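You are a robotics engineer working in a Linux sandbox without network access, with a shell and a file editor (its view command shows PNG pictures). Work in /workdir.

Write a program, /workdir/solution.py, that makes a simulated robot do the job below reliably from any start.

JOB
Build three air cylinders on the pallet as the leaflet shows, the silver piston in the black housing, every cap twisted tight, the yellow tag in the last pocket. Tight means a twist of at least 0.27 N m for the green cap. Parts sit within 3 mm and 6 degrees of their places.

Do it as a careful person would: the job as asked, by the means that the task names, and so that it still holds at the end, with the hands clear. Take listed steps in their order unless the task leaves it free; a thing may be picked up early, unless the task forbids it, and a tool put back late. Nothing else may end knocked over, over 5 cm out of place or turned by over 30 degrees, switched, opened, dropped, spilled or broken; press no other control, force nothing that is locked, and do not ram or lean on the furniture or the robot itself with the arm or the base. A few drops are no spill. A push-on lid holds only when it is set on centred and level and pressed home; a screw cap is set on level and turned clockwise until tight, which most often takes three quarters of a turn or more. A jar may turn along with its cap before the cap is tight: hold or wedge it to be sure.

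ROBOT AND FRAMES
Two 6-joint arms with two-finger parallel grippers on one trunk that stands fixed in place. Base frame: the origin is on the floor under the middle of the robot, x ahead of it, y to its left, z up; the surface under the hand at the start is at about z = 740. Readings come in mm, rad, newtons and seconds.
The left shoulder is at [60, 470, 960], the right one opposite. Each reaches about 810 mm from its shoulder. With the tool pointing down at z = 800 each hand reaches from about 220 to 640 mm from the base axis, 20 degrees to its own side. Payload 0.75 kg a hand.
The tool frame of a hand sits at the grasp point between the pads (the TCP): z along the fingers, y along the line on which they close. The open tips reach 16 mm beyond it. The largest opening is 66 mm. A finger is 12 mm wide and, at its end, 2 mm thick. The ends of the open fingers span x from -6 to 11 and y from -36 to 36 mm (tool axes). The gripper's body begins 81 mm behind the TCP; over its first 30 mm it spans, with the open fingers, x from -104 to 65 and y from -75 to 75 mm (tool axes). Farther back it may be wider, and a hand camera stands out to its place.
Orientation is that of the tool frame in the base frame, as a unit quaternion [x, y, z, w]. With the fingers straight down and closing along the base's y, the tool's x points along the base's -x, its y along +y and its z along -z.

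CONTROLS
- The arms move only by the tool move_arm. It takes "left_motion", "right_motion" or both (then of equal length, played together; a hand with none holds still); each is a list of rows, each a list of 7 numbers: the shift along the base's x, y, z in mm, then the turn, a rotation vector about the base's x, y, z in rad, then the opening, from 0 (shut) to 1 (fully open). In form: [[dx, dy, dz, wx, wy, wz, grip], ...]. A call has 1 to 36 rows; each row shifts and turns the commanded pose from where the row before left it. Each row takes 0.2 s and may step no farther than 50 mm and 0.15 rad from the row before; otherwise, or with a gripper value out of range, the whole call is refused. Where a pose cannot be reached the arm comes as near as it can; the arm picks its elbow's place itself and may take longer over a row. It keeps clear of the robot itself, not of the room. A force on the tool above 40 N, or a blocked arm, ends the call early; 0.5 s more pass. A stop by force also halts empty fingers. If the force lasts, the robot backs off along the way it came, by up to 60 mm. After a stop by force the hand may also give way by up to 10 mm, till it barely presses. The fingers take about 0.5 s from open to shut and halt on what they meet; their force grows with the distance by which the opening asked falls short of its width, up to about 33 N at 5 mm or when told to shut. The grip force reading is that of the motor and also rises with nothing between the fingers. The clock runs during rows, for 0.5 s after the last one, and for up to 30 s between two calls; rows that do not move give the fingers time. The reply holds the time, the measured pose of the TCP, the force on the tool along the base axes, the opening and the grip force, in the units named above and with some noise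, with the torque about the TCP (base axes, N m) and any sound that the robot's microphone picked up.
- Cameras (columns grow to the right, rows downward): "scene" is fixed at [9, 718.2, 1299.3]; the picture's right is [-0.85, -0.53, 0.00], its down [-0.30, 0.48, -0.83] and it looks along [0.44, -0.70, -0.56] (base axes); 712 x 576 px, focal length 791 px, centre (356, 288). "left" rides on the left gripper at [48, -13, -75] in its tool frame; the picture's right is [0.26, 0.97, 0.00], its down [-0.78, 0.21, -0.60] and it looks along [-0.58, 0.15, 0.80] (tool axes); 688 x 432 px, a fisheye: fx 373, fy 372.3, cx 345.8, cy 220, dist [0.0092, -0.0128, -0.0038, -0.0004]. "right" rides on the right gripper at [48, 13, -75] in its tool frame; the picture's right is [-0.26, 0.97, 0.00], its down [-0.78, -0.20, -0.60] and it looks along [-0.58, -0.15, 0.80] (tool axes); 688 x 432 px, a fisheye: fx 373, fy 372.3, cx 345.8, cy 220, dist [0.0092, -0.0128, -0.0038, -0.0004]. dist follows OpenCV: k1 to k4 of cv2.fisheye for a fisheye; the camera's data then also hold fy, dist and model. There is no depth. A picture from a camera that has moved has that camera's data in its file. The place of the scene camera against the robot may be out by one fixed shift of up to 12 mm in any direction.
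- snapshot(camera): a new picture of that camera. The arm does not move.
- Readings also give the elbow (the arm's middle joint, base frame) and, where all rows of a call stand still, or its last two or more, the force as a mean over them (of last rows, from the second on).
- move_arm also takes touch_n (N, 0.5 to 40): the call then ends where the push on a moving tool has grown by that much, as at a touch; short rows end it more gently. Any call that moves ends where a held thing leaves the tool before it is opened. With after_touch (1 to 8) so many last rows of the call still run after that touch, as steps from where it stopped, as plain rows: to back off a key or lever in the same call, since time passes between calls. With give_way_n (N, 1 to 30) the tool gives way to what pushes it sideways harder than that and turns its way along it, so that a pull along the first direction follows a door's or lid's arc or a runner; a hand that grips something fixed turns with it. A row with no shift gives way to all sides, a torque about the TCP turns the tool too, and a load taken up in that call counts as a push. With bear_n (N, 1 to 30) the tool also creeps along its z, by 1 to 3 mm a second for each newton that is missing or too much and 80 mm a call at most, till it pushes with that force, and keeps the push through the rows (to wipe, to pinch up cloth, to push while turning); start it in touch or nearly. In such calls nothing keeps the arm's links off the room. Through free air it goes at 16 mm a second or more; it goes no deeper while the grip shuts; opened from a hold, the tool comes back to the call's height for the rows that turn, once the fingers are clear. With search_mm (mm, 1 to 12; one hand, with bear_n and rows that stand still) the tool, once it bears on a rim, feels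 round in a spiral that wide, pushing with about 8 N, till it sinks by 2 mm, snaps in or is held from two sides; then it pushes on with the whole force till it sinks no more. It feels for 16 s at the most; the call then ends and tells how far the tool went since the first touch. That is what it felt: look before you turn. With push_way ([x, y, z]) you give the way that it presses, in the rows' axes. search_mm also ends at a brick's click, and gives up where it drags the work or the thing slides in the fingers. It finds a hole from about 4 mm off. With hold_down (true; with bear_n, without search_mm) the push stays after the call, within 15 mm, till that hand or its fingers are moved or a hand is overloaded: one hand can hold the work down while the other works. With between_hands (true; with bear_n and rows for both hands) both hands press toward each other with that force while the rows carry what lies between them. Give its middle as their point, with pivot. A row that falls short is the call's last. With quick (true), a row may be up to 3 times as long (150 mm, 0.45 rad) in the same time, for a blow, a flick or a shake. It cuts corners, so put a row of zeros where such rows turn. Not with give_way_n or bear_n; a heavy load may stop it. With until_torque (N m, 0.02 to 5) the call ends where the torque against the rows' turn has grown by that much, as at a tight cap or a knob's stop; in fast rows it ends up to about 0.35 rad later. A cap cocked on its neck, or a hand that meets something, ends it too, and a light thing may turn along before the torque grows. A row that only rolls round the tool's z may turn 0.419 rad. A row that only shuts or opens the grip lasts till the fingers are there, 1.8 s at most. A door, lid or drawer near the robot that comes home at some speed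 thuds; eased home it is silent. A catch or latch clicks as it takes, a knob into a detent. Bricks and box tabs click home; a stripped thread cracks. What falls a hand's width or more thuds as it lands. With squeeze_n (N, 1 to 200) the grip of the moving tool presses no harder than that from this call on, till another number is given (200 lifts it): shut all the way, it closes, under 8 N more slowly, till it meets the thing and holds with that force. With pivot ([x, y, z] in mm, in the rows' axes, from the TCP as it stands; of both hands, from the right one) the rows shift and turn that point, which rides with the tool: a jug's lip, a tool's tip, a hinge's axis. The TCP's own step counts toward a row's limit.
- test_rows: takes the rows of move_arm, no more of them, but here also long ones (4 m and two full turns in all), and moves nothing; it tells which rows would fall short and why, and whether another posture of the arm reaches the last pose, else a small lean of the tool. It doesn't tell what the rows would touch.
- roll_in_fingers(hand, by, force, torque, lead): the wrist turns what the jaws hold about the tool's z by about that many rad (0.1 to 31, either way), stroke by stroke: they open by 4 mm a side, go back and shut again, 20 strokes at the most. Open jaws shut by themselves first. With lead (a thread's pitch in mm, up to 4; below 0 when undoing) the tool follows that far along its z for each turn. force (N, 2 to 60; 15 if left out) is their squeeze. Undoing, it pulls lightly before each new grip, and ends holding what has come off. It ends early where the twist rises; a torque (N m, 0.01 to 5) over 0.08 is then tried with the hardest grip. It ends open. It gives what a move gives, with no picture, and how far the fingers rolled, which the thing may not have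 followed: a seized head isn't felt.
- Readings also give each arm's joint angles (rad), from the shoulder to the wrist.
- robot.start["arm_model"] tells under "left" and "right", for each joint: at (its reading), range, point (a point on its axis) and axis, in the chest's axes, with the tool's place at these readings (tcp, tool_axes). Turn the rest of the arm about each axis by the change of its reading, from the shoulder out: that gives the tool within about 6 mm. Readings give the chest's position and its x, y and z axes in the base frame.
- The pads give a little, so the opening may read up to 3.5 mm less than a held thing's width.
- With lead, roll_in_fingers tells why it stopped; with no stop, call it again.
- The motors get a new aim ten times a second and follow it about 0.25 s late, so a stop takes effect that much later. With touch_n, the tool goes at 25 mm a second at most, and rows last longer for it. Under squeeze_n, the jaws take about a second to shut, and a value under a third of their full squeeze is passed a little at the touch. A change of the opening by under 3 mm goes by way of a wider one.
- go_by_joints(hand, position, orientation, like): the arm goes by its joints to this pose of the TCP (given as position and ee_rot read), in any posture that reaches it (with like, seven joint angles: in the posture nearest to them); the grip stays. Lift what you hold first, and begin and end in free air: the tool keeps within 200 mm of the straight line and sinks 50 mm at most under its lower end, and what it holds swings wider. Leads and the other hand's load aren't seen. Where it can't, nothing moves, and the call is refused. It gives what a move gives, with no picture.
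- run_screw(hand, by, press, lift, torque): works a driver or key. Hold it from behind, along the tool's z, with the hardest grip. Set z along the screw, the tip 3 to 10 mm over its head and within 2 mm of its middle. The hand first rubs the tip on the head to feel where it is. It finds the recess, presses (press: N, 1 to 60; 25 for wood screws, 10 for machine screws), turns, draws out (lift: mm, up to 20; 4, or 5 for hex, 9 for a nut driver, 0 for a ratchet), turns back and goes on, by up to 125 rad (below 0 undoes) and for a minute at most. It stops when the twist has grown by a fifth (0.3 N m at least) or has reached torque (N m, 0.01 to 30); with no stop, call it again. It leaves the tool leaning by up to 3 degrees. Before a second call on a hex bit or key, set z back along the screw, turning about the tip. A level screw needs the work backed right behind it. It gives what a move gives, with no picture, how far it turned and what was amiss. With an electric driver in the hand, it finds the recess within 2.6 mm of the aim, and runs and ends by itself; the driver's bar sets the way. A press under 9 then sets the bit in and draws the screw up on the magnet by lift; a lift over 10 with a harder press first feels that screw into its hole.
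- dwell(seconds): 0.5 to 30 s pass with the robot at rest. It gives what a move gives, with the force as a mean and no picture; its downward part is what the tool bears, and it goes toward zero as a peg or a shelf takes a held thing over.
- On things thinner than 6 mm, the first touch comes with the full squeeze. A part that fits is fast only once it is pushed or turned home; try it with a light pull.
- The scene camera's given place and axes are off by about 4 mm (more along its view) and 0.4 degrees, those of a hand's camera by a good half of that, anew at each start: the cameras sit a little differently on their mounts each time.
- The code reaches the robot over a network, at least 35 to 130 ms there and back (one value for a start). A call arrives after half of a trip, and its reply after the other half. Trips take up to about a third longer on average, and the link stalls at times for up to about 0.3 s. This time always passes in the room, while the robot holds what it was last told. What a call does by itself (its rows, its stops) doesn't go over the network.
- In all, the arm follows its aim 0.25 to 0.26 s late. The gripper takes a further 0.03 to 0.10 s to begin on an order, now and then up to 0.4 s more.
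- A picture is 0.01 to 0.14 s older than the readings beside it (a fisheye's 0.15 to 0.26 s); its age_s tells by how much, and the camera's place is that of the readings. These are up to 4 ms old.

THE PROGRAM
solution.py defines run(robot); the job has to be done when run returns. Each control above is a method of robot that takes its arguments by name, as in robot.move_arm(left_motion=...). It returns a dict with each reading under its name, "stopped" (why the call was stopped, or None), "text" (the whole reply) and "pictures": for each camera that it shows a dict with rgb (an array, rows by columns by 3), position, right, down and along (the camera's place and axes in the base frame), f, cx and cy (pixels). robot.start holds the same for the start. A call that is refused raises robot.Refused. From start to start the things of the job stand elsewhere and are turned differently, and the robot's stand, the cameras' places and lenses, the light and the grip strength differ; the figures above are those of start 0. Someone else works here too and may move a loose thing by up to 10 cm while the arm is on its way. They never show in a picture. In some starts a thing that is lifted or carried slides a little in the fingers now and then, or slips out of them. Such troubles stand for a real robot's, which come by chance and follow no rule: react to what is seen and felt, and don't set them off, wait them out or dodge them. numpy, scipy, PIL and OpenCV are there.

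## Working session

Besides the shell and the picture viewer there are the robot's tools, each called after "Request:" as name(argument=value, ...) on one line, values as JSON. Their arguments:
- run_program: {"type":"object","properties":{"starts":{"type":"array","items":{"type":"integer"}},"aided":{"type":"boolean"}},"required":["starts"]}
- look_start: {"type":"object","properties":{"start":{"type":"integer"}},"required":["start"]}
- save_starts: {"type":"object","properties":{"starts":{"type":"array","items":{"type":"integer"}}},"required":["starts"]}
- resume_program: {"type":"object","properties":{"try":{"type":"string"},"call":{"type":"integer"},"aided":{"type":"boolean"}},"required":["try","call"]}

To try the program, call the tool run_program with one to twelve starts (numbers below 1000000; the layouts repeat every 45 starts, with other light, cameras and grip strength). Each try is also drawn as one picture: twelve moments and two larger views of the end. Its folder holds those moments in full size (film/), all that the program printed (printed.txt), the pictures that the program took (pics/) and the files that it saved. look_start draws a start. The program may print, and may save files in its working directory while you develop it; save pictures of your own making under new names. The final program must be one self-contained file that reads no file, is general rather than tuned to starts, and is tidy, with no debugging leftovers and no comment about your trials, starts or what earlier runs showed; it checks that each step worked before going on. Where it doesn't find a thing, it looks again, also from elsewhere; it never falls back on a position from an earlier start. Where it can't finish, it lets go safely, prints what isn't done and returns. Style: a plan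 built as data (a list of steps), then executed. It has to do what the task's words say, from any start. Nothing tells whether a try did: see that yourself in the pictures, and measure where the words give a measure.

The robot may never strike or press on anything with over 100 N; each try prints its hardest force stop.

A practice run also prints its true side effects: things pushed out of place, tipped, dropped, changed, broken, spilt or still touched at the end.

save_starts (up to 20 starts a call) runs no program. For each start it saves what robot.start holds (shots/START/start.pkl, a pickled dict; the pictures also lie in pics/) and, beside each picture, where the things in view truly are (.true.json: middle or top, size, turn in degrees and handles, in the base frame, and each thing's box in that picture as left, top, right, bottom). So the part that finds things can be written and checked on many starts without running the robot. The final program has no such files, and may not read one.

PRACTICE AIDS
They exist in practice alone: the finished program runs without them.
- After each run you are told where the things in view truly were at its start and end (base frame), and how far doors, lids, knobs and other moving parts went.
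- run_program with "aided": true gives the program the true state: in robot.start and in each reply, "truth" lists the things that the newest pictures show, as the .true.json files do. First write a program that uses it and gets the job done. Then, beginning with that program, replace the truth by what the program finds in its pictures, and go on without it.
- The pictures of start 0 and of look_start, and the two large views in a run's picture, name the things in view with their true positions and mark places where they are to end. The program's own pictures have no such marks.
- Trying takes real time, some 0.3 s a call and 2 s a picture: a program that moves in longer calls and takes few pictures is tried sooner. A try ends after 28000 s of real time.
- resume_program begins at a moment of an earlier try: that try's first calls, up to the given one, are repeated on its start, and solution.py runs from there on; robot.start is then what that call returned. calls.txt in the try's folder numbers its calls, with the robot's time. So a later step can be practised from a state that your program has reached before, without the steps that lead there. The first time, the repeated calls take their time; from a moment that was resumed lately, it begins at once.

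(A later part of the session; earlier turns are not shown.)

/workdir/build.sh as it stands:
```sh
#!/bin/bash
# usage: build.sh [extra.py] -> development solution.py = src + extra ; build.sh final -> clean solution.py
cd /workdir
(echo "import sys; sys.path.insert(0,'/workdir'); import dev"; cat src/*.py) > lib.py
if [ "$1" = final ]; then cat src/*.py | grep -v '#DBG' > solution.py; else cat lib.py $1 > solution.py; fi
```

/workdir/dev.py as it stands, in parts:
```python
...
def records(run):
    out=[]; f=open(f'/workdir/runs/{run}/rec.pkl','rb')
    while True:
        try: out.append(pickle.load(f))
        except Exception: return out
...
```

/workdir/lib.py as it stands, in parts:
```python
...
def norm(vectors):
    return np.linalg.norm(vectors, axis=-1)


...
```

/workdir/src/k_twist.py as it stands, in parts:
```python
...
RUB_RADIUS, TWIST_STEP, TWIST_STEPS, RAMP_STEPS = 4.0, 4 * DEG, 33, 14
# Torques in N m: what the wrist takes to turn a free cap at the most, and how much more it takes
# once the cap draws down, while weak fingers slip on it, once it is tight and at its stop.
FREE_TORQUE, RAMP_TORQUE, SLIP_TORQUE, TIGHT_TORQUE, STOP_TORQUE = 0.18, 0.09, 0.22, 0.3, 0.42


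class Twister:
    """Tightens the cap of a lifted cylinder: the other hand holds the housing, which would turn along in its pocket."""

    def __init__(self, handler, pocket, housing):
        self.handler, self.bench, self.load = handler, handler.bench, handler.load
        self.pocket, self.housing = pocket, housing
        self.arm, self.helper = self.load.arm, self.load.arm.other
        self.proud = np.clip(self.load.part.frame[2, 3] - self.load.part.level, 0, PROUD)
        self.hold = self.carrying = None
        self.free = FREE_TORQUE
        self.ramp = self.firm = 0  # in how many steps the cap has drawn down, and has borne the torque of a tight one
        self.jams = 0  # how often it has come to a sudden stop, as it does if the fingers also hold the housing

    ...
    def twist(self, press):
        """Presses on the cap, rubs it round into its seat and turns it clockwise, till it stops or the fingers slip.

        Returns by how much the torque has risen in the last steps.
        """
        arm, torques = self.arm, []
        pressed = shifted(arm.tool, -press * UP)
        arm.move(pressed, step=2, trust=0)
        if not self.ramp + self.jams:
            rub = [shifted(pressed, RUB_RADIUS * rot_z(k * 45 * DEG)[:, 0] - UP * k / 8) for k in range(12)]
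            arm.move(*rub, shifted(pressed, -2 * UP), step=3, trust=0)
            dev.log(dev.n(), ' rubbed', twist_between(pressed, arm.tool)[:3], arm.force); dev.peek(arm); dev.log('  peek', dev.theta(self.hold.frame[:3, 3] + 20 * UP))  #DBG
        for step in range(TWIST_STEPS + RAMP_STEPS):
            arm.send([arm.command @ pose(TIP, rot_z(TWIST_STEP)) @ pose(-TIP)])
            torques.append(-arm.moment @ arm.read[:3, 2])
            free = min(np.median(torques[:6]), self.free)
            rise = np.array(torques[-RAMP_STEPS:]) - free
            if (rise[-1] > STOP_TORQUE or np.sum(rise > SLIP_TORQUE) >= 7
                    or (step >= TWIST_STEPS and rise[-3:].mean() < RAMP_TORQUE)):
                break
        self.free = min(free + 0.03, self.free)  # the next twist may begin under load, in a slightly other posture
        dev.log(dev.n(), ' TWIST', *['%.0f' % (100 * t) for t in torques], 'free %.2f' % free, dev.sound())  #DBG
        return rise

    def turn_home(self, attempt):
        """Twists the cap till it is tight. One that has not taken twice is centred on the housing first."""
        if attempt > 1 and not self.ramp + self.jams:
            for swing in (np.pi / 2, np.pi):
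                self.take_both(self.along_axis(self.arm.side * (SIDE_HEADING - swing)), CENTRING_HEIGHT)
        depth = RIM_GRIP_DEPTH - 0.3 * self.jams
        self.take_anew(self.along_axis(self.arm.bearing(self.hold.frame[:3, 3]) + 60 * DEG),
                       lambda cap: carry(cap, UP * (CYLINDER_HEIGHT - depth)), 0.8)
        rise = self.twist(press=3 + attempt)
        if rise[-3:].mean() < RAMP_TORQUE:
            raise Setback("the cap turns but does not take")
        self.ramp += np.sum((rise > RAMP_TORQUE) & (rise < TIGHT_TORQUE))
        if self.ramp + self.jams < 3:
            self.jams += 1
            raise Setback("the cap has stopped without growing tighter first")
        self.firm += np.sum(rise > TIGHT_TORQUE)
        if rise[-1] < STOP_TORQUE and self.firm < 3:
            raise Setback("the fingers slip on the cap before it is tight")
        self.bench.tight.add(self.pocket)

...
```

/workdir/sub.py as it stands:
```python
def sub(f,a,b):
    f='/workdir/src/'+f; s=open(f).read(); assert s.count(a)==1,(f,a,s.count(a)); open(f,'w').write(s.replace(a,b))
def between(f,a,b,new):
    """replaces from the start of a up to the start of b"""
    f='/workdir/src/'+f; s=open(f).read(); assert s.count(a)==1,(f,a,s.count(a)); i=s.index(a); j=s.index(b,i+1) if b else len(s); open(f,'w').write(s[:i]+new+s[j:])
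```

```bash
cd /workdir; cat > e.py <<'EOF'
from sub import *
f='src/k_twist.py'
between(f,"# Torques in N m:","class Twister","""# Torques in N m: what the wrist takes to turn a free cap at the most, and how much more it takes
# once the cap draws down, while weak fingers slip on it, once it is tight and at its stop.
FREE_TORQUE, RAMP_TORQUE, SLIP_TORQUE, TIGHT_TORQUE, STOP_TORQUE = 0.18, 0.09, 0.19, 0.275, 0.42


""")
sub(f,"""        self.ramp = self.firm = 0  # in how many steps the cap has drawn down, and has borne the torque of a tight one
""","""        self.ramp = 0  # in how many steps the cap has drawn down
        self.peaks = []  # the three highest torques that it has borne since
""")
sub(f,"""        Returns by how much the torque has risen in the last steps.
""","""        Slipping fingers soon lever the cylinder out of the helper's. Returns the rise of the torque in the last steps.
""")
sub(f,"np.sum(rise > SLIP_TORQUE) >= 7","np.sum(rise > SLIP_TORQUE) >= (4 if self.peaks else 7)")
sub(f,"(rise < TIGHT_TORQUE))","(rise < 0.7 * STOP_TORQUE))")
sub(f,"""        self.firm += np.sum(rise > TIGHT_TORQUE)
        if rise[-1] < STOP_TORQUE and self.firm < 3:
""","""        self.peaks = sorted([*self.peaks, *rise])[-3:]
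        if rise[-1] < STOP_TORQUE and np.mean(self.peaks) < TIGHT_TORQUE:
""")
EOF
cat sub.py; python e.py; sed -n 1,16p src/k_twist.py; awk '/^542/{p=1} p' runs/043_start34/log.txt | cut -c1-230 | head -90
```

```text
def sub(f,a,b):
    f='/workdir/src/'+f; s=open(f).read(); assert s.count(a)==1,(f,a,s.count(a)); open(f,'w').write(s.replace(a,b))
def between(f,a,b,new):
    """replaces from the start of a up to the start of b"""
    f='/workdir/src/'+f; s=open(f).read(); assert s.count(a)==1,(f,a,s.count(a)); i=s.index(a); j=s.index(b,i+1) if b else len(s); open(f,'w').write(s[:i]+new+s[j:])


# ---------------------------------------------------------------------------- tightening a cap

MEETING = np.array([340.0, 50.0, 900.0])  # where one hand holds a cylinder's foot for the other, y to its own side
SIDE_HEADING, SIDE_GRIP, SIDE_GRIP_HEIGHT = 97 * DEG, np.array([TIP[0], 0.0, 11.0]), 6.0
RIM_GRIP_DEPTH, CENTRING_HEIGHT, CARRYING_HEIGHT = 2.5, 20.5, 12.0
RUB_RADIUS, TWIST_STEP, TWIST_STEPS, RAMP_STEPS = 4.0, 4 * DEG, 33, 14
# Torques in N m: what the wrist takes to turn a free cap at the most, and how much more it takes
# once the cap draws down, while weak fingers slip on it, once it is tight and at its stop.
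FREE_TORQUE, RAMP_TORQUE, SLIP_TORQUE, TIGHT_TORQUE, STOP_TORQUE = 0.18, 0.09, 0.22, 0.3, 0.42


class Twister:
    """Tightens the cap of a lifted cylinder: the other hand holds the housing, which would turn along in its pocket."""

542  TWIST 27 22 40 49 47 35 32 34 38 13 18 -6 -2 2 1 -1 -0 1 -2 3 1 3 -0 1 2 4 3 -4 -1 2 6 2 1 0 free 0.11 
542 RETRY the cap turns but does not take
  capped 0.11 68 72 [-3.08 -8.93 -3.02 10.22 -0.25 -0.02] THETA 60 dz 11 tilt 27 27 housing yaw 92.0
  capped 0.26 26 76 [-2.42 -8.58 -2.35  6.39 -0.76 -0.  ] THETA 60 dz 11 tilt 27 27 housing yaw 92.0
552 RETRY the cap is not to be seen
  capped 0.13 49 72 [-3.09 -9.28 -2.85  4.48  7.22 -0.08] THETA 60 dz 11 tilt 27 27 housing yaw 92.0
  capped 0.26 42 72 [-3.08 -8.13 -3.39 16.33  2.71  0.21] THETA 60 dz 11 tilt 27 27 housing yaw 92.0
563  regrip error [ 0.08 -0.02  0.76]
564  shut 0.2
564 RETRY the right hand does not hold the cylinder
  capped 0.10 22 68 [-0.85 -9.12 -1.87  3.84  0.59 -0.04] THETA 59 dz 12 tilt 26 26 housing yaw 88.0
569 RETRY the cap is not to be seen
  capped 0.06 2 76 [ 0.3  -0.02 -0.4   0.18  0.48 -0.  ] THETA 59 dz 11 tilt 26 26 housing yaw 88.0
574 RETRY the cap is not to be seen
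  capped 0.21 15 76 [-7.85 -2.59  1.58  3.46 -3.2   0.01] THETA 59 dz 12 tilt 25 25 housing yaw 88.0
579 RETRY the cap is not to be seen
  capped 0.22 10 76 [-6.61 -1.91  1.38  2.52 -2.78 -0.  ] THETA 59 dz 11 tilt 25 25 housing yaw 88.0
584 RETRY the cap is not to be seen
  capped 0.22 16 76 [-7.54 -3.22 -0.78  3.15 -2.18 -0.02] THETA 59 dz 11 tilt 25 25 housing yaw 88.0
589 RETRY the cap is not to be seen
  capped 0.22 14 76 [-7.73 -1.28  3.29  4.39 -3.76  0.01] THETA 59 dz 11 tilt 25 25 housing yaw 88.0
594 RETRY the cap is not to be seen
598 SETBACK the cap is not to be seen
  SLID cylinder 17 61 [ 5.3   0.49  2.81 -1.22  0.35 -1.26] [15.57  1.51 12.88]
602  set down [-0.23 -1.88  1.13] tilt 35 [-6.   8.2  8.6]
===== tighten the cylinder (back right pocket) call 607 sim 882 real 1721
607 plan cylinder 1.7 right [ 15. -10. -90. -10.] None
 sight cylinder 0.00 [250.48 -44.32 754.4 ] [-13. -13.   0.] 0 
loose 
  cylinder [242.83 -55.48 759.9 ] tilt 90 0.55
631 SETBACK no cylinder could be taken where one had been seen
===== tighten the cylinder (back right pocket) call 631 sim 918 real 1781
631 plan cylinder 27.1 right [ 60. -20. -60. -20.] [312. -60. 740.]
 sight cylinder 0.01 [238.76 -52.23 754.4 ] [-4.06  3.25 -5.5 ] 0 bronze spring [239, -57, 759] y-30.0 t90 | black housing [240, -53, 760] y148.0 t90 | silver piston [240, -55, 759] y155.0 t94 | green cap [234, -64, 760] y148.0 t9
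 sight cylinder 0.53 [243.64 -57.1  759.9 ] [ 0.81 -1.62  0.  ] 90 bronze spring [239, -57, 759] y-30.0 t90 | black housing [240, -53, 760] y148.0 t90 | silver piston [240, -55, 759] y155.0 t94 | green cap [234, -64, 760] y148.0 t
  refine 59 70 [ 0.52  0.12 -0.75 -0.03  0.02 -1.35] [243.87 -56.8  759.16]
  refine 62 70 [ 0.12 -0.2   0.29 -0.28  0.17  0.37] [244.07 -57.05 759.53]
639  pick error [ 0.18 -1.72 -3.92] opening 51.0
640  shut 38.2 [-10.16   0.02  -1.87]
  held cylinder 31 52 [-1.97 -0.75 -0.62 -0.04  0.45  0.1 ] [-12.13  -0.73  -2.49]
645  set down [-1.34  1.   -2.03] tilt 90 [-6.2 -7.7  6.5]
650 plan cylinder 12.3 right [119.97 -30.   120.    40.  ] [258. -42. 740.]
 sight cylinder 0.02 [304.7  -65.71 754.4 ] [-7.31 -5.69 -5.5 ] 0 bronze spring [304, -56, 759] y-148.0 t90 | black housing [306, -59, 760] y30.0 t90 | silver piston [305, -58, 759] y32.0 t93 | green cap [299, -49, 760] y30.0 t90
 sight cylinder 0.28 [310.39 -60.83 759.9 ] [-1.62 -0.81 -0.  ] 90 bronze spring [304, -56, 759] y-148.0 t90 | black housing [306, -59, 760] y30.0 t90 | silver piston [305, -58, 759] y32.0 t93 | green cap [299, -49, 760] y30.0 t90
loose 
  cylinder [308.73 -61.12 759.9 ] tilt 90 0.34
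673 SETBACK no cylinder could be taken where one had been seen
===== tighten the cylinder (back right pocket) call 673 sim 1008 real 1930
loose 
  black housing [308.78 -59.84 759.9 ] tilt 90 0.58 
  green cap [481.47 191.36 765.  ] tilt 0 0.86 
  green cap [505.16  72.21 779.  ] tilt 180 0.44
695 SETBACK it has fallen apart
===== clear the green cap (back right pocket) call 695 sim 1047 real 2017
695 plan green cap 34.4 left [ 165.  -40. -120.   60.] [258.   3. 740.]
 sight green cap 0.24 [492.16  72.21 779.  ] [-13.   0.   0.] 0 
 sight green cap 0.23 [494.6   71.39 779.  ] [-10.56  -0.81   0.  ] 180 
loose 
  green cap [482.12 191.14 765.  ] tilt 0 0.86 
  green cap [508.69  74.25 779.  ] tilt 180 0.24
719 SETBACK no green cap could be taken where one had been seen
===== clear the green cap (back right pocket) call 719 sim 1117 real 2111
===== clear the silver piston (back right pocket) call 719 sim 1117 real 2111
===== clear the spring (back right pocket) call 719 sim 1117 real 2111
===== fit the black housing (back right pocket) call 719 sim 1117 real 2111
719 plan black housing 13.0 right [-60. -20. 150.  50.] [258. -42. 740.]
 sight black housing 0.10 [306.34 -54.96 752.5 ] [-2.44  4.88 -7.4 ] 0 bronze spring [304, -56, 759] y-148.0 t90 | black housing [306, -59, 760] y30.0 t90 | silver piston [305, -58, 759] y32.0 t93 | green cap [299, -49, 760] y30.0
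 sight black housing 0.59 [309.59 -61.46 759.9 ] [ 0.81 -1.62  0.  ] 90 bronze spring [304, -56, 759] y-148.0 t90 | black housing [306, -59, 760] y30.0 t90 | silver piston [305, -58, 759] y32.0 t93 | green cap [299, -49, 760] y30.
  refine 50 68 [-0.5   0.19 -1.67  0.6   0.35  0.25] [309.14 -61.25 758.08]
  refine 59 74 [ 0.38 -0.18  0.08 -0.42 -0.24 -0.55] [309.42 -61.49 758.26]
726  pick error [-0.38  0.   -1.44] opening 65.7
727  shut 38.8 [17.29  0.06 10.92]
  held black housing 34 45 [ 1.5  -0.31 -1.65 -0.05  0.11 -0.42] [18.79 -0.25  9.27]
732  set down [ 2.38  0.79 -0.42] tilt 20 [-6.1 -7.   7.8]
737 plan black housing 1.3 right [120.  10.  45.  10.] None
 sight black housing 0.26 [261.16 -40.67 752.5 ] [-1.62  4.06 -0.  ] 0 bronze spring [256, -39, 752] y-26.0 t180 | black housing [256, -40, 757] y-54.0 t180 | silver piston [256, -39, 755] y-110.0 t180 | green cap [256, -40, 744] 
loose 
  black housing [261.65 -41.65 752.5 ] tilt 180 0.53
760 SETBACK no black housing could be taken where one had been seen
===== fit the black housing (back right pocket) call 760 sim 1192 real 2230
760 plan black housing 12.2 right [120.  40. -60. -30.] [294.   3. 740.]
 sight black housing 0.21 [257.59 -35.96 752.5 ] [-4.06  5.69  0.  ] 0 bronze spring [256, -39, 752] y-26.0 t180 | black housing [256, -40, 757] y-54.0 t180 | silver piston [256, -39, 755] y-110.0 t180 | green cap [256, -40, 744] 
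 sight black housing 0.71 [257.59 -35.96 752.5 ] [-4.06  5.69  0.  ] 180 bronze spring [256, -39, 752] y-26.0 t180 | black housing [256, -40, 757] y-54.0 t180 | silver piston [256, -39, 755] y-110.0 t180 | green cap [256, -40, 744
  refine 63 74 [ 1.54 -3.43  2.3  -1.    0.24  0.  ] [259.08 -39.61 754.8 ]
  refine 43 65 [ 1.12 -0.68  1.2   1.09 -0.33 -0.  ] [260.27 -40.06 755.99]
771  pick error [-0.29 -0.01 -0.74] opening 59.8
772  shut 39.0 [-1.48 -0.21  5.27]
  held black housing 51 54 [ 0.85  0.   -1.78  0.02 -0.61 -0.01] [-0.63 -0.21  3.49]
777  set down [0.23 0.72 1.49] tilt 112 [ -6.4 -10.6   8.6]
782 plan black housing 12.2 right [-31.  30. -60. -40.] [258. -42. 740.]Traceback (most recent call last):
  File "/workdir/e.py", line 3, in <module>
    between(f,"# Torques in N m:","class Twister","""# Torques in N m: what the wrist takes to turn a free cap at the most, and how much more it takes
    ~~~~~~~^^^^^^^^^^^^^^^^^^^^^^^^^^^^^^^^^^^^^^^^^^^^^^^^^^^^^^^^^^^^^^^^^^^^^^^^^^^^^^^^^^^^^^^^^^^^^^^^^^^^^^^^^^^^^^^^^^^^^^^^^^^^^^^^^^^^^^^^^^^
    # once the cap draws down, while weak fingers slip on it, once it is tight and at its stop.
    ^^^^^^^^^^^^^^^^^^^^^^^^^^^^^^^^^^^^^^^^^^^^^^^^^^^^^^^^^^^^^^^^^^^^^^^^^^^^^^^^^^^^^^^^^^^
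    ...<2 lines>...
    
    
    """)
    ^^^^
  File "/workdir/sub.py", line 5, in between
    f='/workdir/src/'+f; s=open(f).read(); assert s.count(a)==1,(f,a,s.count(a)); i=s.index(a); j=s.index(b,i+1) if b else len(s); open(f,'w').write(s[:i]+new+s[j:])
                           ~~~~^^^
FileNotFoundError: [Errno 2] No such file or directory: '/workdir/src/src/k_twist.py'
```

```bash
cd /workdir; sed -i "s#f='src/k_twist.py'#f='k_twist.py'#" e.py; python e.py; sed -i 's/(rise < 0.7 \* STOP_TORQUE))/(rise < TIGHT_TORQUE))/' src/k_twist.py; ./build.sh; sed -n 100,150p src/k_twist.py; cat variants.json; grep -n "no green cap\|SETBACK" runs/043_start2/log.txt | head -20
```

```text
        return turn(np.cross(UP, self.hold.frame[:3, 2])) @ tool_axes(heading, 0)

    def take_both(self, axes, height):
        """Pinches cap and housing together. They are equally wide, so the flat pads centre one on the other."""
        self.take_anew(axes, lambda cap: np.r_[cap[:2, 3], self.hold.frame[2, 3] + height], 1.5)

    def twist(self, press):
        """Presses on the cap, rubs it round into its seat and turns it clockwise, till it stops or the fingers slip.

        Slipping fingers soon lever the cylinder out of the helper's. Returns the rise of the torque in the last steps.
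        """
        arm, torques = self.arm, []
        pressed = shifted(arm.tool, -press * UP)
        arm.move(pressed, step=2, trust=0)
        if not self.ramp + self.jams:
            rub = [shifted(pressed, RUB_RADIUS * rot_z(k * 45 * DEG)[:, 0] - UP * k / 8) for k in range(12)]
            arm.move(*rub, shifted(pressed, -2 * UP), step=3, trust=0)
            dev.log(dev.n(), ' rubbed', twist_between(pressed, arm.tool)[:3], arm.force); dev.peek(arm); dev.log('  peek', dev.theta(self.hold.frame[:3, 3] + 20 * UP))  #DBG
        for step in range(TWIST_STEPS + RAMP_STEPS):
            arm.send([arm.command @ pose(TIP, rot_z(TWIST_STEP)) @ pose(-TIP)])
            torques.append(-arm.moment @ arm.read[:3, 2])
            free = min(np.median(torques[:6]), self.free)
            rise = np.array(torques[-RAMP_STEPS:]) - free
            if (rise[-1] > STOP_TORQUE or np.sum(rise > SLIP_TORQUE) >= (4 if self.peaks else 7)
                    or (step >= TWIST_STEPS and rise[-3:].mean() < RAMP_TORQUE)):
                break
        self.free = min(free + 0.03, self.free)  # the next twist may begin under load, in a slightly other posture
        dev.log(dev.n(), ' TWIST', *['%.0f' % (100 * t) for t in torques], 'free %.2f' % free, dev.sound())  #DBG
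        return rise

    def turn_home(self, attempt):
        """Twists the cap till it is tight. One that has not taken twice is centred on the housing first."""
        if attempt > 1 and not self.ramp + self.jams:
            for swing in (np.pi / 2, np.pi):
                self.take_both(self.along_axis(self.arm.side * (SIDE_HEADING - swing)), CENTRING_HEIGHT)
        depth = RIM_GRIP_DEPTH - 0.3 * self.jams
        self.take_anew(self.along_axis(self.arm.bearing(self.hold.frame[:3, 3]) + 60 * DEG),
                       lambda cap: carry(cap, UP * (CYLINDER_HEIGHT - depth)), 0.8)
        rise = self.twist(press=3 + attempt)
        if rise[-3:].mean() < RAMP_TORQUE:
            raise Setback("the cap turns but does not take")
        self.ramp += np.sum((rise > RAMP_TORQUE) & (rise < TIGHT_TORQUE))
        if self.ramp + self.jams < 3:
            self.jams += 1
            raise Setback("the cap has stopped without growing tighter first")
        self.peaks = sorted([*self.peaks, *rise])[-3:]
        if rise[-1] < STOP_TORQUE and np.mean(self.peaks) < TIGHT_TORQUE:
            raise Setback("the fingers slip on the cap before it is tight")
        self.bench.tight.add(self.pocket)

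    def hand_back(self):
["r43",[{}]]
158:279 SETBACK the left arm was stopped: stopped in row 6 (left hand): the held thing left the tool; the commanded pose is now the measured one
265:534 SETBACK no green cap could be taken where one had been seen
284:542 SETBACK the green cap is no longer under the hand
295:567 SETBACK no green cap could be taken where one had been seen
317:595 SETBACK no green cap could be taken where one had been seen
328:621 SETBACK no green cap could be taken where one had been seen
```

```bash
cd /workdir; sed -n 255,350p runs/043_start2/log.txt | cut -c1-200
```

```text
===== fit the green cap (front right pocket) call 510 sim 800 real 1552
510 plan green cap 3.5 left [ 75.  30. -30.  30.] None
 sight green cap 0.43 [372.11 166.12 765.  ] [-1.62 -4.88  0.  ] 0 green cap [372, 175, 761] y-13.0 t12
  refine 20 76 [-0.33  0.02  0.84 -0.   -0.01 -0.  ] [371.78 166.14 765.84]
  marks 9 1.17
 sight green cap 0.43 [372.92 170.19 765.  ] [ 1.14  4.04 -0.84] 180 green cap [372, 175, 761] y-13.0 t12
  refine 20 76 [-0.12 -0.64  0.95 -0.61 -1.88  0.  ] [372.93 169.5  765.95]
  marks 3 0.66
loose 
  green cap [372.   170.38 765.  ] tilt 0 0.51
534 SETBACK no green cap could be taken where one had been seen
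===== fit the green cap (front right pocket) call 534 sim 836 real 1612
534 plan green cap 4.0 left [-90.  30. -75.  30.] None
 sight green cap 0.52 [372.81 172.   765.  ] [0.81 1.62 0.  ] 0 green cap [372, 175, 761] y-13.0 t12
  refine 20 76 [ 0.03  0.27 -0.85 -0.   -0.    0.  ] [372.85 172.27 764.15]
  marks 5 0.34
 sight green cap 0.52 [372.81 167.94 765.  ] [-0.03 -4.33  0.85] 180 green cap [372, 175, 761] y-13.0 t12
  refine 65 76 [-0.79  1.02  0.57 -5.79 -7.48 -0.  ] [372.54 168.55 765.63]
  marks 94 0.34
536 plan green cap 19.4 left [-15. -40. -90.  50.] [294.  66. 740.]
 sight green cap 0.44 [375.79 166.93 765.  ] [ 3.25 -1.62 -0.63] 0 green cap [372, 175, 761] y-13.0 t12
  refine 33 76 [ 1.03  0.04 -0.11 -0.   -0.   -0.  ] [376.82 166.96 764.89]
  marks 112 0.46
538 plan green cap 6.0 left [-90.  30. -75.  30.] None
 sight green cap 0.47 [371.94 173.46 765.  ] [-4.88  6.5   0.11] 0 green cap [372, 175, 761] y-13.0 t12
  refine 27 76 [ 1.04 -0.44 -0.2   0.   -0.   -0.  ] [372.99 173.02 764.8 ]
  marks 4 0.29
  refine 13 76 [ 0.87 -0.05 -0.38  0.    0.   -0.  ] [373.86 172.97 764.43]
  marks 5 0.43
542 SETBACK the green cap is no longer under the hand
===== fit the green cap (front right pocket) call 542 sim 864 real 1652
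542 plan green cap 5.9 left [105.  30. -15.  30.] None
 sight green cap 0.41 [373.04 167.28 765.  ] [-0.81 -5.69  0.57] 0 green cap [372, 175, 761] y-13.0 t12
  refine 20 76 [-0.26  0.77  0.68 -0.   -0.01 -0.  ] [372.78 168.05 765.68]
  marks 68 0.28
 sight green cap 0.40 [371.42 171.34 765.  ] [-1.36  3.3  -0.68] 180 green cap [372, 175, 761] y-13.0 t12
  refine 24 76 [ 0.42 -0.75  1.35 -0.89 -2.38 -0.01] [372.   170.53 766.36]
  marks 25 0.47
loose 
  green cap [373.5 171.  765. ] tilt 0 0.26
567 SETBACK no green cap could be taken where one had been seen
===== fit the green cap (front right pocket) call 567 sim 905 real 1722
567 plan green cap 6.6 left [ 45.  30. -60.  30.] None
 sight green cap 0.49 [371.88 166.94 765.  ] [-1.62 -4.06  0.  ] 0 green cap [372, 175, 761] y-13.0 t12
  refine 25 76 [-0.99  0.55  1.21  0.   -0.02 -0.  ] [370.89 167.48 766.21]
  marks 6 1.26
 sight green cap 0.51 [374.31 169.38 765.  ] [ 3.42  1.89 -1.21] 180 green cap [372, 175, 761] y-13.0 t12
  refine 74 76 [-1.35  1.03 -0.68 -6.85 -9.04 -0.  ] [373.59 169.93 764.4 ]
  marks 14 0.61
569 plan green cap 18.8 left [  -0.  -50. -120.   40.] [258.  21. 740.]
 sight green cap 0.49 [375.22 167.49 765.  ] [ 1.62 -2.44  0.6 ] 0 green cap [372, 175, 761] y-13.0 t12
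  refine 37 76 [ 1.42  0.22  0.12 -0.01 -0.   -0.  ] [376.64 167.71 765.12]
  marks 9 0.48
571 plan green cap 6.6 left [-165.   30.  -45.   30.] None
 sight green cap 0.40 [373.39 170.15 765.  ] [-3.25  2.44 -0.12] 0 green cap [372, 175, 761] y-13.0 t12
  refine 17 76 [-0.43 -0.33 -0.75  0.    0.    0.  ] [372.97 169.82 764.25]
  marks 8 0.61
 sight green cap 0.44 [370.14 168.52 765.  ] [-2.82 -1.3   0.75] 180 green cap [372, 175, 761] y-13.0 t12
  refine 25 76 [-0.32  0.27 -0.58 -1.92  0.25  0.  ] [369.81 168.66 764.42]
  marks 0 0.75
loose 
  green cap [372.  169.5 765. ] tilt 180 0.18
595 SETBACK no green cap could be taken where one had been seen
===== fit the green cap (front right pocket) call 595 sim 967 real 1823
595 plan green cap 22.1 left [ -0. -50. -90.  50.] [294.  66. 740.]
 sight green cap 0.51 [373.62 167.06 765.  ] [ 1.62 -2.44  0.  ] 0 green cap [372, 175, 761] y-13.0 t12
  refine 34 76 [ 1.54 -0.16 -0.39 -0.   -0.   -0.  ] [375.17 166.91 764.61]
  marks 10 0.47
597 plan green cap 6.1 left [165.  30. -75.  30.] None
 sight green cap 0.38 [379.23 166.91 765.  ] [4.06 0.   0.39] 0 green cap [372, 175, 761] y-13.0 t12
 sight green cap 0.39 [375.17 167.72 765.  ] [0.   0.81 0.39] 180 green cap [372, 175, 761] y-13.0 t12
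loose 
  green cap [372.43 170.36 765.  ] tilt 180 0.11
621 SETBACK no green cap could be taken where one had been seen
===== fit the green cap (front right pocket) call 621 sim 1021 real 1908
621 plan green cap 23.6 left [ -0. -50. -90.  50.] [294.  66. 740.]
 sight green cap 0.50 [374.86 167.92 765.  ] [ 2.44 -2.44  0.  ] 0 green cap [372, 175, 761] y-13.0 t12
  refine 35 76 [ 1.07 -0.74  0.18 -0.01 -0.   -0.  ] [375.93 167.19 765.18]
  marks 9 0.45
623 plan green cap 5.9 left [ 30.  30. -90.  30.] None
 sight green cap 0.55 [370.24 166.37 765.  ] [-5.69 -0.81 -0.18] 0 green cap [372, 175, 761] y-13.0 t12
  refine 22 76 [ 0.13 -0.65 -0.06 -0.   -0.    0.  ] [370.38 165.72 764.94]
  marks 16 0.83
 sight green cap 0.59 [374.31 168.81 765.  ] [3.93 3.09 0.06] 180 green cap [372, 175, 761] y-13.0 t12
  refine 65 76 [-1.21  1.29 -0.83 -5.69 -7.67  0.01] [373.63 169.7  764.22]
  marks 12 0.83
625 plan green cap 23.1 left [-15. -40. -90.  50.] [294.  66. 740.]
 sight green cap 0.46 [375.26 167.26 765.  ] [ 1.62 -2.44  0.78] 0 green cap [372, 175, 761] y-13.0 t12
  refine 33 76 [ 1.05 -0.   -0.52 -0.   -0.   -0.  ] [376.31 167.26 764.48]
  marks 113 0.52
627 plan green cap 12.3 left [-15. -20. 120. -20.] None
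 sight green cap 0.61 [373.06 168.89 765.  ] [-3.25  1.62  0.52] 0 green cap [372, 175, 761] y-13.0 t12
  refine 52 72 [-0.21 -0.11 -4.45 -0.01 -0.   -0.  ] [372.85 168.78 760.55]
  marks 7 1.05
  refine 38 72 [ 0.38 -0.29  0.18  0.   -0.01  0.  ] [373.22 168.49 760.73]
  marks 8 1.19
```

```bash
cd /workdir; cat > t20.py <<'EOF'
import dev,sys,numpy as np
run=sys.argv[1]; p=np.array(eval(sys.argv[2]))
last=None
for i,(n,k,r) in enumerate(dev.records(run)):
    T=[(t['name'],[int(x) for x in t['centre']],t.get('tilt')) for t in r.get('truth',[]) or [] if np.linalg.norm(np.subtract(t['centre'],p)[:2])<float(sys.argv[3])]
    if T and T!=last: print(i,n,T); last=T
EOF
python t20.py 043_start2 "[372,175,761]" 25 | head -20; sed -n 150,175p runs/043_start2/log.txt | cut -c1-200; cat src/h_bench.py
```

```text
279 move_arm [('green cap', [373, 174, 761], 12)]
312 move_arm [('green cap', [372, 175, 761], 12)]
634 move_arm [('green cap', [373, 175, 761], 12)]
635 move_arm [('green cap', [372, 175, 773], 12)]
269 plan green cap 0.2 left [-15.   0.  60.   0.] None
 sight green cap 0.75 [395.96 151.46 765.  ] [0. 0. 0.] 0 green cap [395, 157, 765] y-91.0 t0
  refine 76 76 [ 0.08 -0.36 -0.75 -0.    0.02 -0.  ] [396.04 151.1  764.25]
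  marks 48 1.98
  refine 70 76 [-0.15 -0.27 -0.18 -0.    0.02 -0.  ] [395.89 150.83 764.07]
  marks 48 1.96
276  pick error [ 0.38 -0.45  0.31] opening 50.6
277  shut 38.4 [ 4.35 -0.01 21.05]
279 SETBACK the left arm was stopped: stopped in row 6 (left hand): the held thing left the tool; the commanded pose is now the measured one
loose 
  green cap [467.54 150.   765.  ] tilt 0 0.85 
  green cap [373.73 171.   765.  ] tilt 0 0.66 
  green cap [324.22 154.72 765.  ] tilt 0 0.60
===== fit the green cap (back left pocket) call 302 sim 501 real 1018
302 plan green cap 0.3 left [-0.  0. 75.  0.] None
 sight green cap 0.75 [467.54 148.38 765.  ] [ 0.   -1.62  0.  ] 0 green cap [467, 155, 765] y-91.0 t0
  refine 76 76 [ 0.37 -0.02 -0.31 -0.    0.02 -0.  ] [467.9  148.36 764.69]
  marks 48 1.99
  refine 76 76 [ 0.35 -0.15 -0.1  -0.01  0.02  0.  ] [468.26 148.21 764.59]
  marks 48 2.10
310  pick error [0.36 0.1  1.13] opening 50.7
311  shut 38.6 [ 3.85 -0.02 22.05]
  pocket (30, 30) 0.58 112 134 [-0.07 -1.07  0.  ] [423.55  13.18 341.23]
  held green cap 53 55 [ 0.04  0.21 -0.31 -0.21  0.03  0.  ] [ 3.89  0.19 21.74]
  marks 79 1.75
  lined True [ 0.11  0.4  -0.  ]


# Where each hand takes the pictures of a survey: x, y to its own side, heading to its own side and lean in degrees.
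SURVEY = {"left": [(250, 280, -15, -10), (380, 280, -5, -10), (500, 220, -45, -5), (400, 100, -10, -10), (250, 110, 5, -10)],
          "right": [(250, 210, -15, -10), (380, 210, -5, -10), (500, 150, -45, -5), (400, 40, -10, -10), (250, 50, 5, -10)]}
SURVEY_HEIGHT, TRAVEL_HEIGHT, LOOKOUT_HEIGHT = 940.0, 838.0, 812.0


class Bench:
    """The robot's two arms and all that is known about the things in front of it."""

    def __init__(self, robot, kinds):
        self.arms = [Arm(robot, "right"), Arm(robot, "left")]
        self.arms[0].other, self.arms[1].other = self.arms[::-1]
        self.calibration = Calibration(self.arms)
        self.wanted = list(kinds)
        self.loose, self.holders, self.cloth = [], [], []
        self.filled = {pocket: [] for pocket in POCKETS}
        self.ledges = {pocket: (0.0, 0.0) for pocket in POCKETS}  # how clearly they were seen, and their yaw on the pallet
        self.leaflet = self.area = None
        self.parked, self.tight, self.misses, self.failures = set(), set(), [], []

    # ---- what is where

    def note_fitted(self, kind, pocket):
        self.wanted.remove(kind)
        self.filled[pocket].append(kind)
        self.loose = [part for part in self.loose if part.kind in self.wanted]

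    def note_lifted(self, pocket):
        """From now on, what is in the pocket counts as one loose cylinder."""
        self.filled[pocket], self.ledges[pocket] = [], (0.0, 0.0)
        self.wanted.append(CYLINDER)
        self.loose.append(Part(CYLINDER, pose(self.pocket(pocket) + CYLINDER.seat * UP), PALLET_TOP + CYLINDER.seat))

    def note_apart(self, kinds):
        """Looks for these parts in place of the loose cylinder."""
        self.wanted = [kind for kind in self.wanted if kind is not CYLINDER] + kinds
        self.loose = [part for part in self.loose if part.kind in self.wanted]
        self.look_again(kinds)

    # ---- room

    @property
    def pallet(self):
        return self.calibration.pallet

    @property
    def pallet_block(self):
        return Block(self.pallet[:3, 3], PALLET_TOP, PALLET_CORNER, PALLET_HALF, yaw_of(self.pallet))

    def pocket(self, name):
        return carry(self.pallet, [*POCKETS[name], 0])

    def gaps(self, pocket):
        """The yaw of the gaps between the ledges of the housing in this pocket, up to a third of a turn."""
        return yaw_of(self.pallet) + self.ledges[pocket][1] + THIRD / 2

    def top_in(self, pocket):
        return PALLET_TOP + max([kind.seat + kind.height for kind in self.filled[pocket]], default=0)

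    def blocks(self, but=()):
        """All that is in the way, but for these parts and for what stands in these pockets."""
        runners = replace(self.pallet_block, top=RUNNERS_TOP, radius=0.0, half=RUNNERS_HALF)
        blocks = [TRUNK, self.pallet_block, runners, *self.holders, *self.cloth]
        blocks += [Block(holder.centre, PEG_TOP, 4, np.where(holder.half > 40, holder.half - 15, 0), holder.yaw)
                   for holder in self.holders]
        blocks += [Block(self.pocket(name), self.top_in(name), RADIUS) for name in POCKETS
                   if self.filled[name] and name not in but]
        for part in self.loose:
            if part not in but:
                size = part.kind.radius if part.upright else np.hypot(part.kind.radius, part.kind.height / 2)
                blocks.append(Block(part.middle, 2 * part.middle[2] - part.level + 4 * (not part.upright), size + 1))
        return np.array([block.row for block in blocks])

    def clearance(self, arm, tool, opening, blocks):
        """How near the hand comes to anything, less an allowance that grows toward its wrist."""
        local = hand_points(arm.side, round(opening))
        points, behind = carry(tool, local), TIP[2] - local[:, 2]
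        room = np.maximum((points - self.leaflet[:3, 3]) @ self.leaflet[:3, 2], points[:, 2] - LEAFLET_TOP) - 4
        room = np.where(behind > 35, np.minimum(room, points[:, 2] - TABLE), room)
        near = blocks[distances(points[::8], blocks).min(0) < 50]
        if len(near):
            low = points[:, 2] < near[:, -1].max() + 15
            room[low] = np.minimum(room[low], distances(points[low], near).min(1))
        return np.min(room - np.minimum(0.05 * behind, 5))

    def free_spots(self, part, count=9):
        """Places on the bare table, well apart, at which this part can be set down."""
        cells = MAP[::6, ::6].reshape(-1, 2)
        room = beside(cells[:, None], *self.blocks([part]).T[:-1]).min(1)
        room = np.minimum(room, -(cells - self.leaflet[:2, 3]) @ unit(self.leaflet[:2, 1]) - 15) - part.kind.radius
        room[(cells @ self.area[:, :2].T + self.area[:, 2]).max(1) > -part.kind.radius] = 0
        liking = np.where(room > 12, np.minimum(room, 50) - 0.04 * norm(cells - [350, 0]), -np.inf)
        spots = []
        while len(spots) < count and liking.max() > -np.inf:
            spots.append(np.r_[cells[np.argmax(liking)], TABLE])
            liking[norm(cells - spots[-1][:2]) < 55] = -np.inf
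        return spots

    # ---- getting about

    def travel(self, arm, goal, rest=1, alone=True):
        """Takes the hand up, over everything and down to the goal, once the other hand is out of the way."""
        if alone:
            self.park(arm.other)
        self.parked.discard(arm)
        for height, bow in ((0, 0), (30, 30), (70, 70)):
            up, across, down = arm.route(goal, TRAVEL_HEIGHT + height, bow)
            if self.leaflet is None or all(self.clearance(arm, arm.forward(joints), 66, np.array([TRUNK.row])) > 4 for joints in across):
                break
        path = [arm.backward(arm.read)]
        for joints in up + across + down:
            if abs(joints - path[-1]).max() > 1e-4:
                path.append(joints)
        if path[1:]:
            arm.follow(path[1:], rest)

    @property
    def working(self):
        return min(self.arms, key=lambda arm: arm in self.parked)

    def park(self, arm):
        if arm not in self.parked:
            self.travel(arm, pose([270, 400 * arm.side, 1000], tool_axes(-15 * DEG * arm.side, 0)), rest=0, alone=False)
            self.parked.add(arm)

    # ---- looking

    def look(self, arm):
        view = arm.look()
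        self.calibration.follow(view)
        view.screens = self.holders + [self.pallet_block]
        return view

    def see_pallet(self, view, least=30):
        """Corrects the pallet's pose and the arm's errors by what the view shows of the pallet."""
        bare = copy.copy(view)
        bare.screens = []
        for name in POCKETS:
            if self.filled[name]:
                bare.hide(self.pocket(name) + np.r_[ring(RADIUS, 0), ring(RADIUS, self.top_in(name) - PALLET_TOP)], 3)
        fit = self.calibration.learn(bare, pallet_outline([name for name in POCKETS if not self.filled[name]]), least=least)
        view.camera = bare.camera
        return fit

    def see_pocket(self, view, pocket):
        """The middle of the pocket, or that of the housing in it, at the level of the pallet's top."""
        self.calibration.loosen_pallet(0.5, 0.3 * DEG)
        dev.keep('pocket', view, pocket=pocket, pallet=self.pallet, filled={k: [x.name for x in v] for k, v in self.filled.items()})  #DBG
        seen = self.see_pallet(view)
        kind = (self.filled[pocket] + [POCKET])[0]
        score, fit = locate(view, kind, pose(self.pocket(pocket) + kind.seat * UP), 4 if seen and kind is POCKET else 12,
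                            0.4 if seen else 1.0, 0.003)
        middle = fit.frame[:3, 3] - kind.seat * UP
        dev.log('  pocket', seen and (seen.matched, seen.shown), '%.2f' % score, fit.matched, fit.shown, middle - self.pocket(pocket), self.calibration.state[:3] * [1, 1, 57.3])  #DBG
        if fit.matched < 20 or fit.share < 0.3:
            if seen and kind is POCKET:
                return self.pocket(pocket)
            raise Setback(f"the {pocket} pocket is not to be seen")
        self.calibration.follow_pallet(self.pocket(pocket), middle)
        return middle

    def sits(self, view, kind, pocket):
        """Whether the view shows the part in its place; a cap may still stand proud. Also notes the housing's ledges."""
        bare, outer = copy.copy(view), self.filled[pocket][0] if kind.drop else kind
        bare.hide(self.pocket(pocket) + np.r_[ring(RADIUS, 0), ring(RADIUS, CYLINDER_HEIGHT + PROUD)], 3)
        self.calibration.loosen_pallet(0.5, 0.3 * DEG)
        seen = self.see_pallet(bare)
        view.camera = bare.camera
        expected = pose(self.pocket(pocket) + outer.seat * UP)
        score, fit = locate(view, outer, expected, 10, 1.5, 0.06 if kind is CAP else 0.03, (0, PROUD))
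        off, coloured = twist_between(expected, fit.frame), 1.0
        if kind.drop:
            shifts = np.mgrid[-2.5:2.6:0.5, -2.5:2.6:0.5, 0:1].reshape(3, -1).T
            crown = view.project(carry(fit.frame, kind.crown + UP * (kind.seat - outer.seat)))
            coloured = kind.colour.covers(sample(view.colour, crown + view.drift(fit.frame[:3, 3], shifts))).mean(1).max()
        if outer.height == HOUSING_HEIGHT:
            yaw, clear = turn_of_marks(view, fit.frame, 16.3, HOUSING_HEIGHT, 11)
            self.ledges[pocket] = max(self.ledges[pocket], (clear, yaw - yaw_of(self.pallet)))
        dev.log(dev.n(), ' check', kind.name, seen and (seen.matched, seen.shown), '%.2f' % score, fit.matched, fit.shown, off * [1, 1, 1, 57, 57, 57], '%.2f' % coloured, dev.theta(expected[:3, 3]) if kind in (CAP, CYLINDER) else dev.near(expected[:3, 3], 35))  #DBG
        dev.keep('check', view, kind=kind.name, outer=outer.name, expected=expected, frame=fit.frame)  #DBG
        aside, higher, tilt = (7, PROUD + 2.5, 11 * DEG) if kind is CAP else (10 if kind.drop else 5, 2.2, 3.5 * DEG)
        return (fit.share > 0.4 and norm(off[:2]) < aside and off[2] < higher and norm(off[3:5]) < tilt
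                and coloured > 0.7 and not (kind is SPRING and bronze_outside_bore(view, fit.frame)))

    def inspect(self, arm, kind, pocket):
        """Whether the part sits in its place, as the hand sees it from where it is and then from above.

        A spring that leans toward the camera looks seated, so it takes two views to be sure of one.
        """
        needed = 1 + (kind is SPRING) - self.sits(self.look(arm), kind, pocket)
        eye = (arm.tool @ arm.mount)[:3, 3]
        others = [(hand, tool) for hand, tool in self.overheads(self.pocket(pocket) + UP * HOUSING_HEIGHT)
                  if norm((tool @ hand.mount)[:3, 3] - eye) > 35][:3]
        while 0 < needed <= len(others):
            arm, tool = others.pop(0)
            self.travel(arm, tool)
            needed -= self.sits(self.look(arm), kind, pocket)
        return needed == 0

    def overheads(self, target):
        """Hands with poses from which their cameras look steeply down on the target, the easiest first."""
        above, options, blocks = np.r_[target[:2], max(target[2] + 35, LOOKOUT_HEIGHT)], [], self.blocks()
        for arm, swing in itertools.product(self.arms, (0, -40, 40, -80, 80)):
            tools = [pose(above - axes @ (TIP + [-5, 0, 0]), axes)
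                     for axes in (tool_axes(arm.bearing(target) + swing * DEG, lean * DEG) for lean in (0, 10, 20, 30))]
            options += [(arm, tool) for tool in sorted(tools, key=arm.strain)
                        if arm.strain(tool) < 25 and self.clearance(arm, tool, 66, blocks) > 2][:1]
        return sorted(options, key=lambda row: row[0].strain(row[1]))

    def vantage(self, view, swing):
        """A pose from which the hand that took this view sees the most of the pallet."""
        arm, probe, centre = view.arm, copy.copy(view), self.pallet[:3, 3]
        points = carry(self.pallet, pallet_outline(POCKETS)[:, 0])
        heading = arm.bearing(centre) + swing

        def worth(tool):
            probe.camera = tool @ arm.mount
            if tool[0, 3] < 235 or arm.strain(tool) > 8:
                return -1
            return probe.shows(probe.project(points), 25).mean() * (probe.eye - centre)[2] / norm(probe.eye - centre) ** 1.5

        return max((pose([*(centre - back * rot_z(heading)[:, 0])[:2], height], tool_axes(heading, lean * DEG))
                    for back in range(20, 280, 20) for height in (880, 910) for lean in (-10, 0, 10, 20)), key=worth)

    def find_pallet(self, views):
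        """Finds the pallet in the views, then looks at it closely with each hand. Returns these further views."""
        score, guess = spot_pallet(views, 18)
        if score < 3:
            raise Setback("the pallet is not to be seen")
        self.calibration.set_pallet(guess, 15, 5 * DEG)
        closer = []
        for arm in self.arms[::-1]:
            for swing in (25, -25, 0, 45):
                self.travel(arm, self.vantage(next(view for view in views if view.arm is arm), swing * DEG))
                view = arm.look()
                self.calibration.follow(view)
                score, start = spot_pallet([view], 4, self.pallet)
                if score > 1.5 and self.calibration.learn(view, pallet_outline(POCKETS, label=False), start):
                    closer.append(view)
                dev.log('vantage', arm.name, score, len(closer), self.calibration.state[:3])  #DBG
                if sum(view.arm is arm for view in closer) == 2:
                    break
            else:
                raise Setback(f"the {arm.name} hand does not make out the pallet")
        for view in views + closer:
            view.arm.place(view)
        turned = self.pallet @ pose([0, 0, 0], rot_z(np.pi))
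        if print_on_label(views + closer, turned) > print_on_label(views + closer, self.pallet):
            self.calibration.state[2] += np.pi
        return closer

    def overviews(self, count):
        """Pictures of the whole table by both hands, from slightly other places for each count."""
        views, offset = [], 22 * rot_z(2.4 * count)[:2, 0] * bool(count)
        for arm in self.arms:
            arm.want_opening(MAX_OPENING)
            for x, y, heading, lean in SURVEY[arm.name]:
                self.travel(arm, pose([x + offset[0], arm.side * y + offset[1], SURVEY_HEIGHT],
                                      tool_axes(arm.side * heading * DEG, lean * DEG)))
                views.append(arm.look())
        return views

    def settle(self, views, closer=()):
        """Learns from the views what they show of the pallet, and places them all by what is then known."""
        for view in views:
            self.calibration.follow(view)
            self.see_pallet(view, least=40)
        self.calibration.forget_passing([*views, *closer])

    def note_parts(self, views, kinds):
        """Notes anew where the parts of these kinds lie."""
        for view in views:
            view.hide(carry(self.leaflet, box_corners((-320, 320), (0, LEAFLET_LENGTH), (0, 1))), 2)
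            view.hide(carry(self.pallet, pallet_outline([])[:, 0] * [1.1, 1, 1]), 4)
            view.screens = self.holders + [self.pallet_block]
        self.loose = [part for part in self.loose if part.kind not in kinds]
        for kind in sorted(set(kinds), key=lambda kind: (-kind.radius, -kind.least_score, kind.name)):
            parts, count = [], self.wanted.count(kind)
            for tilts in (kind.tilts, kind.fallen):
                if tilts and sum(part.believed for part in parts) < count:
                    parts += self.search(views, kind, tilts, count + 5)
            parts.sort(key=lambda part: -part.score)
            self.loose += [part for k, part in enumerate(parts)
                           if all(norm(part.middle - other.middle) > 1.7 * kind.radius for other in parts[:k])][:count]
        dev.log('loose', *[f'\n  {p.kind.name} {p.middle} tilt {tilt_of(p.frame) / DEG:.0f} {p.score:.2f}' for p in self.loose if p.kind in kinds])  #DBG

    def note_area(self):
        """Notes the sides of the area that is sure to be table, since things stand all round it."""
        points = [carry(self.pallet, ring(100, 0))]
        points += [carry(part.frame, part.kind.rims) for part in self.loose if part.upright and part.score > 0.4]
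        points += [carry(pose([*holder.centre, TABLE], rot_z(holder.yaw)), box_corners(*np.outer([*holder.half, 0], [-1, 1])))
                   for holder in self.holders]
        self.area = ConvexHull(np.concatenate(points)[:, :2]).equations

    def survey(self, attempt):
        """Makes out the fingers, the pallet, the leaflet, the holders and the parts."""
        views = self.overviews(attempt)
        for arm in self.arms:
            arm.find_fingers([view for view in views if view.arm is arm])
        closer = self.find_pallet(views)
        self.settle(views, closer)
        views += closer
        self.leaflet = find_leaflet(views, self.pallet)
        for view in views:
            view.hide(carry(self.leaflet, box_corners((-320, 320), (0, LEAFLET_LENGTH), (0, 1))), 2)
        self.holders, self.cloth = find_holders(views), find_cloth(views)
        self.note_parts(views, self.wanted)
        self.note_area()

    def look_again(self, kinds, missed=None):
        """Looks over the table for the parts of these kinds, after one has fallen or was not at its place."""
        self.misses.append(missed)
        views = self.overviews(len(self.misses))
        self.calibration.loosen_pallet(1, 0.5 * DEG)
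        self.settle(views)
        self.note_parts(views, kinds)

    def levels_at(self, place, kind):
        """The heights on which a part near this place may rest. What was taken for a cylinder may be a cap on a housing."""
        off_holder = min([holder.aside(place) for holder in self.holders], default=99)
        off_pallet = self.pallet_block.aside(place)
        housings = [miss.level + HOUSING_HEIGHT for miss in self.misses
                    if miss and miss.kind is CYLINDER and norm(miss.middle[:2] - place) < RADIUS]
        return ([TABLE] * int(off_holder > -10 and off_pallet > -12) + [PALLET_TOP] * int(off_pallet < 3)
                + [PEG_TOP if kind is CAP else HOLDER_TOP] * int(off_holder < 4) + housings[-1:] * (kind is CAP))

    def search(self, views, kind, tilts, count):
        """The parts of this kind that the views show at these tilts, where no other thing is known to be.

        What has been missed at a close look counts for less.
        """
        heights, allowed = np.full(MAP.shape[:2], TABLE), (MAP - self.leaflet[:2, 3]) @ self.leaflet[:2, 1] < 0
        for block in self.holders + [self.pallet_block]:
            heights[block.aside(MAP) < 0] = block.top
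        taken = [Block(self.pocket(name), 0, RADIUS + 4) for name in POCKETS if self.filled[name]]
        taken += [Block(part.middle, 0, part.kind.radius + 3) for part in self.loose
                  if part.kind is not kind and part.score > 0.4]
        allowed &= TRUNK.aside(MAP) > 8
        for block in taken:
            allowed &= block.aside(MAP) > 0
        found = []
        for place in likely_places(views, kind, heights, allowed, count):
            levels = self.levels_at(place, kind)
            spot = np.r_[place, levels[0] + kind.height / 2]
            near = sorted((view for view in views if view.shows(view.project(spot), 8)
                           and norm(spot - view.eye) < 2 * (view.eye - spot)[2]), key=lambda view: norm(spot - view.eye))[:4]
            if near:
                part = Part(kind, None, TABLE, -np.inf)
                for level in levels:
                    postures = kind.postures(place, level, tilts, spins=1)
                    score, frame = best_frame(near, kind, postures, 4 if kind is SPRING else 11)
                    if score > part.score:
                        part = Part(kind, frame, level, score)
                if part.believed and all(block.aside(part.middle) > 0 for block in taken):
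                    part.score *= 0.6 ** sum(miss.kind is kind and norm(miss.middle - part.middle) < 12
                                             for miss in self.misses if miss)
                    found.append(part)
        return found
```

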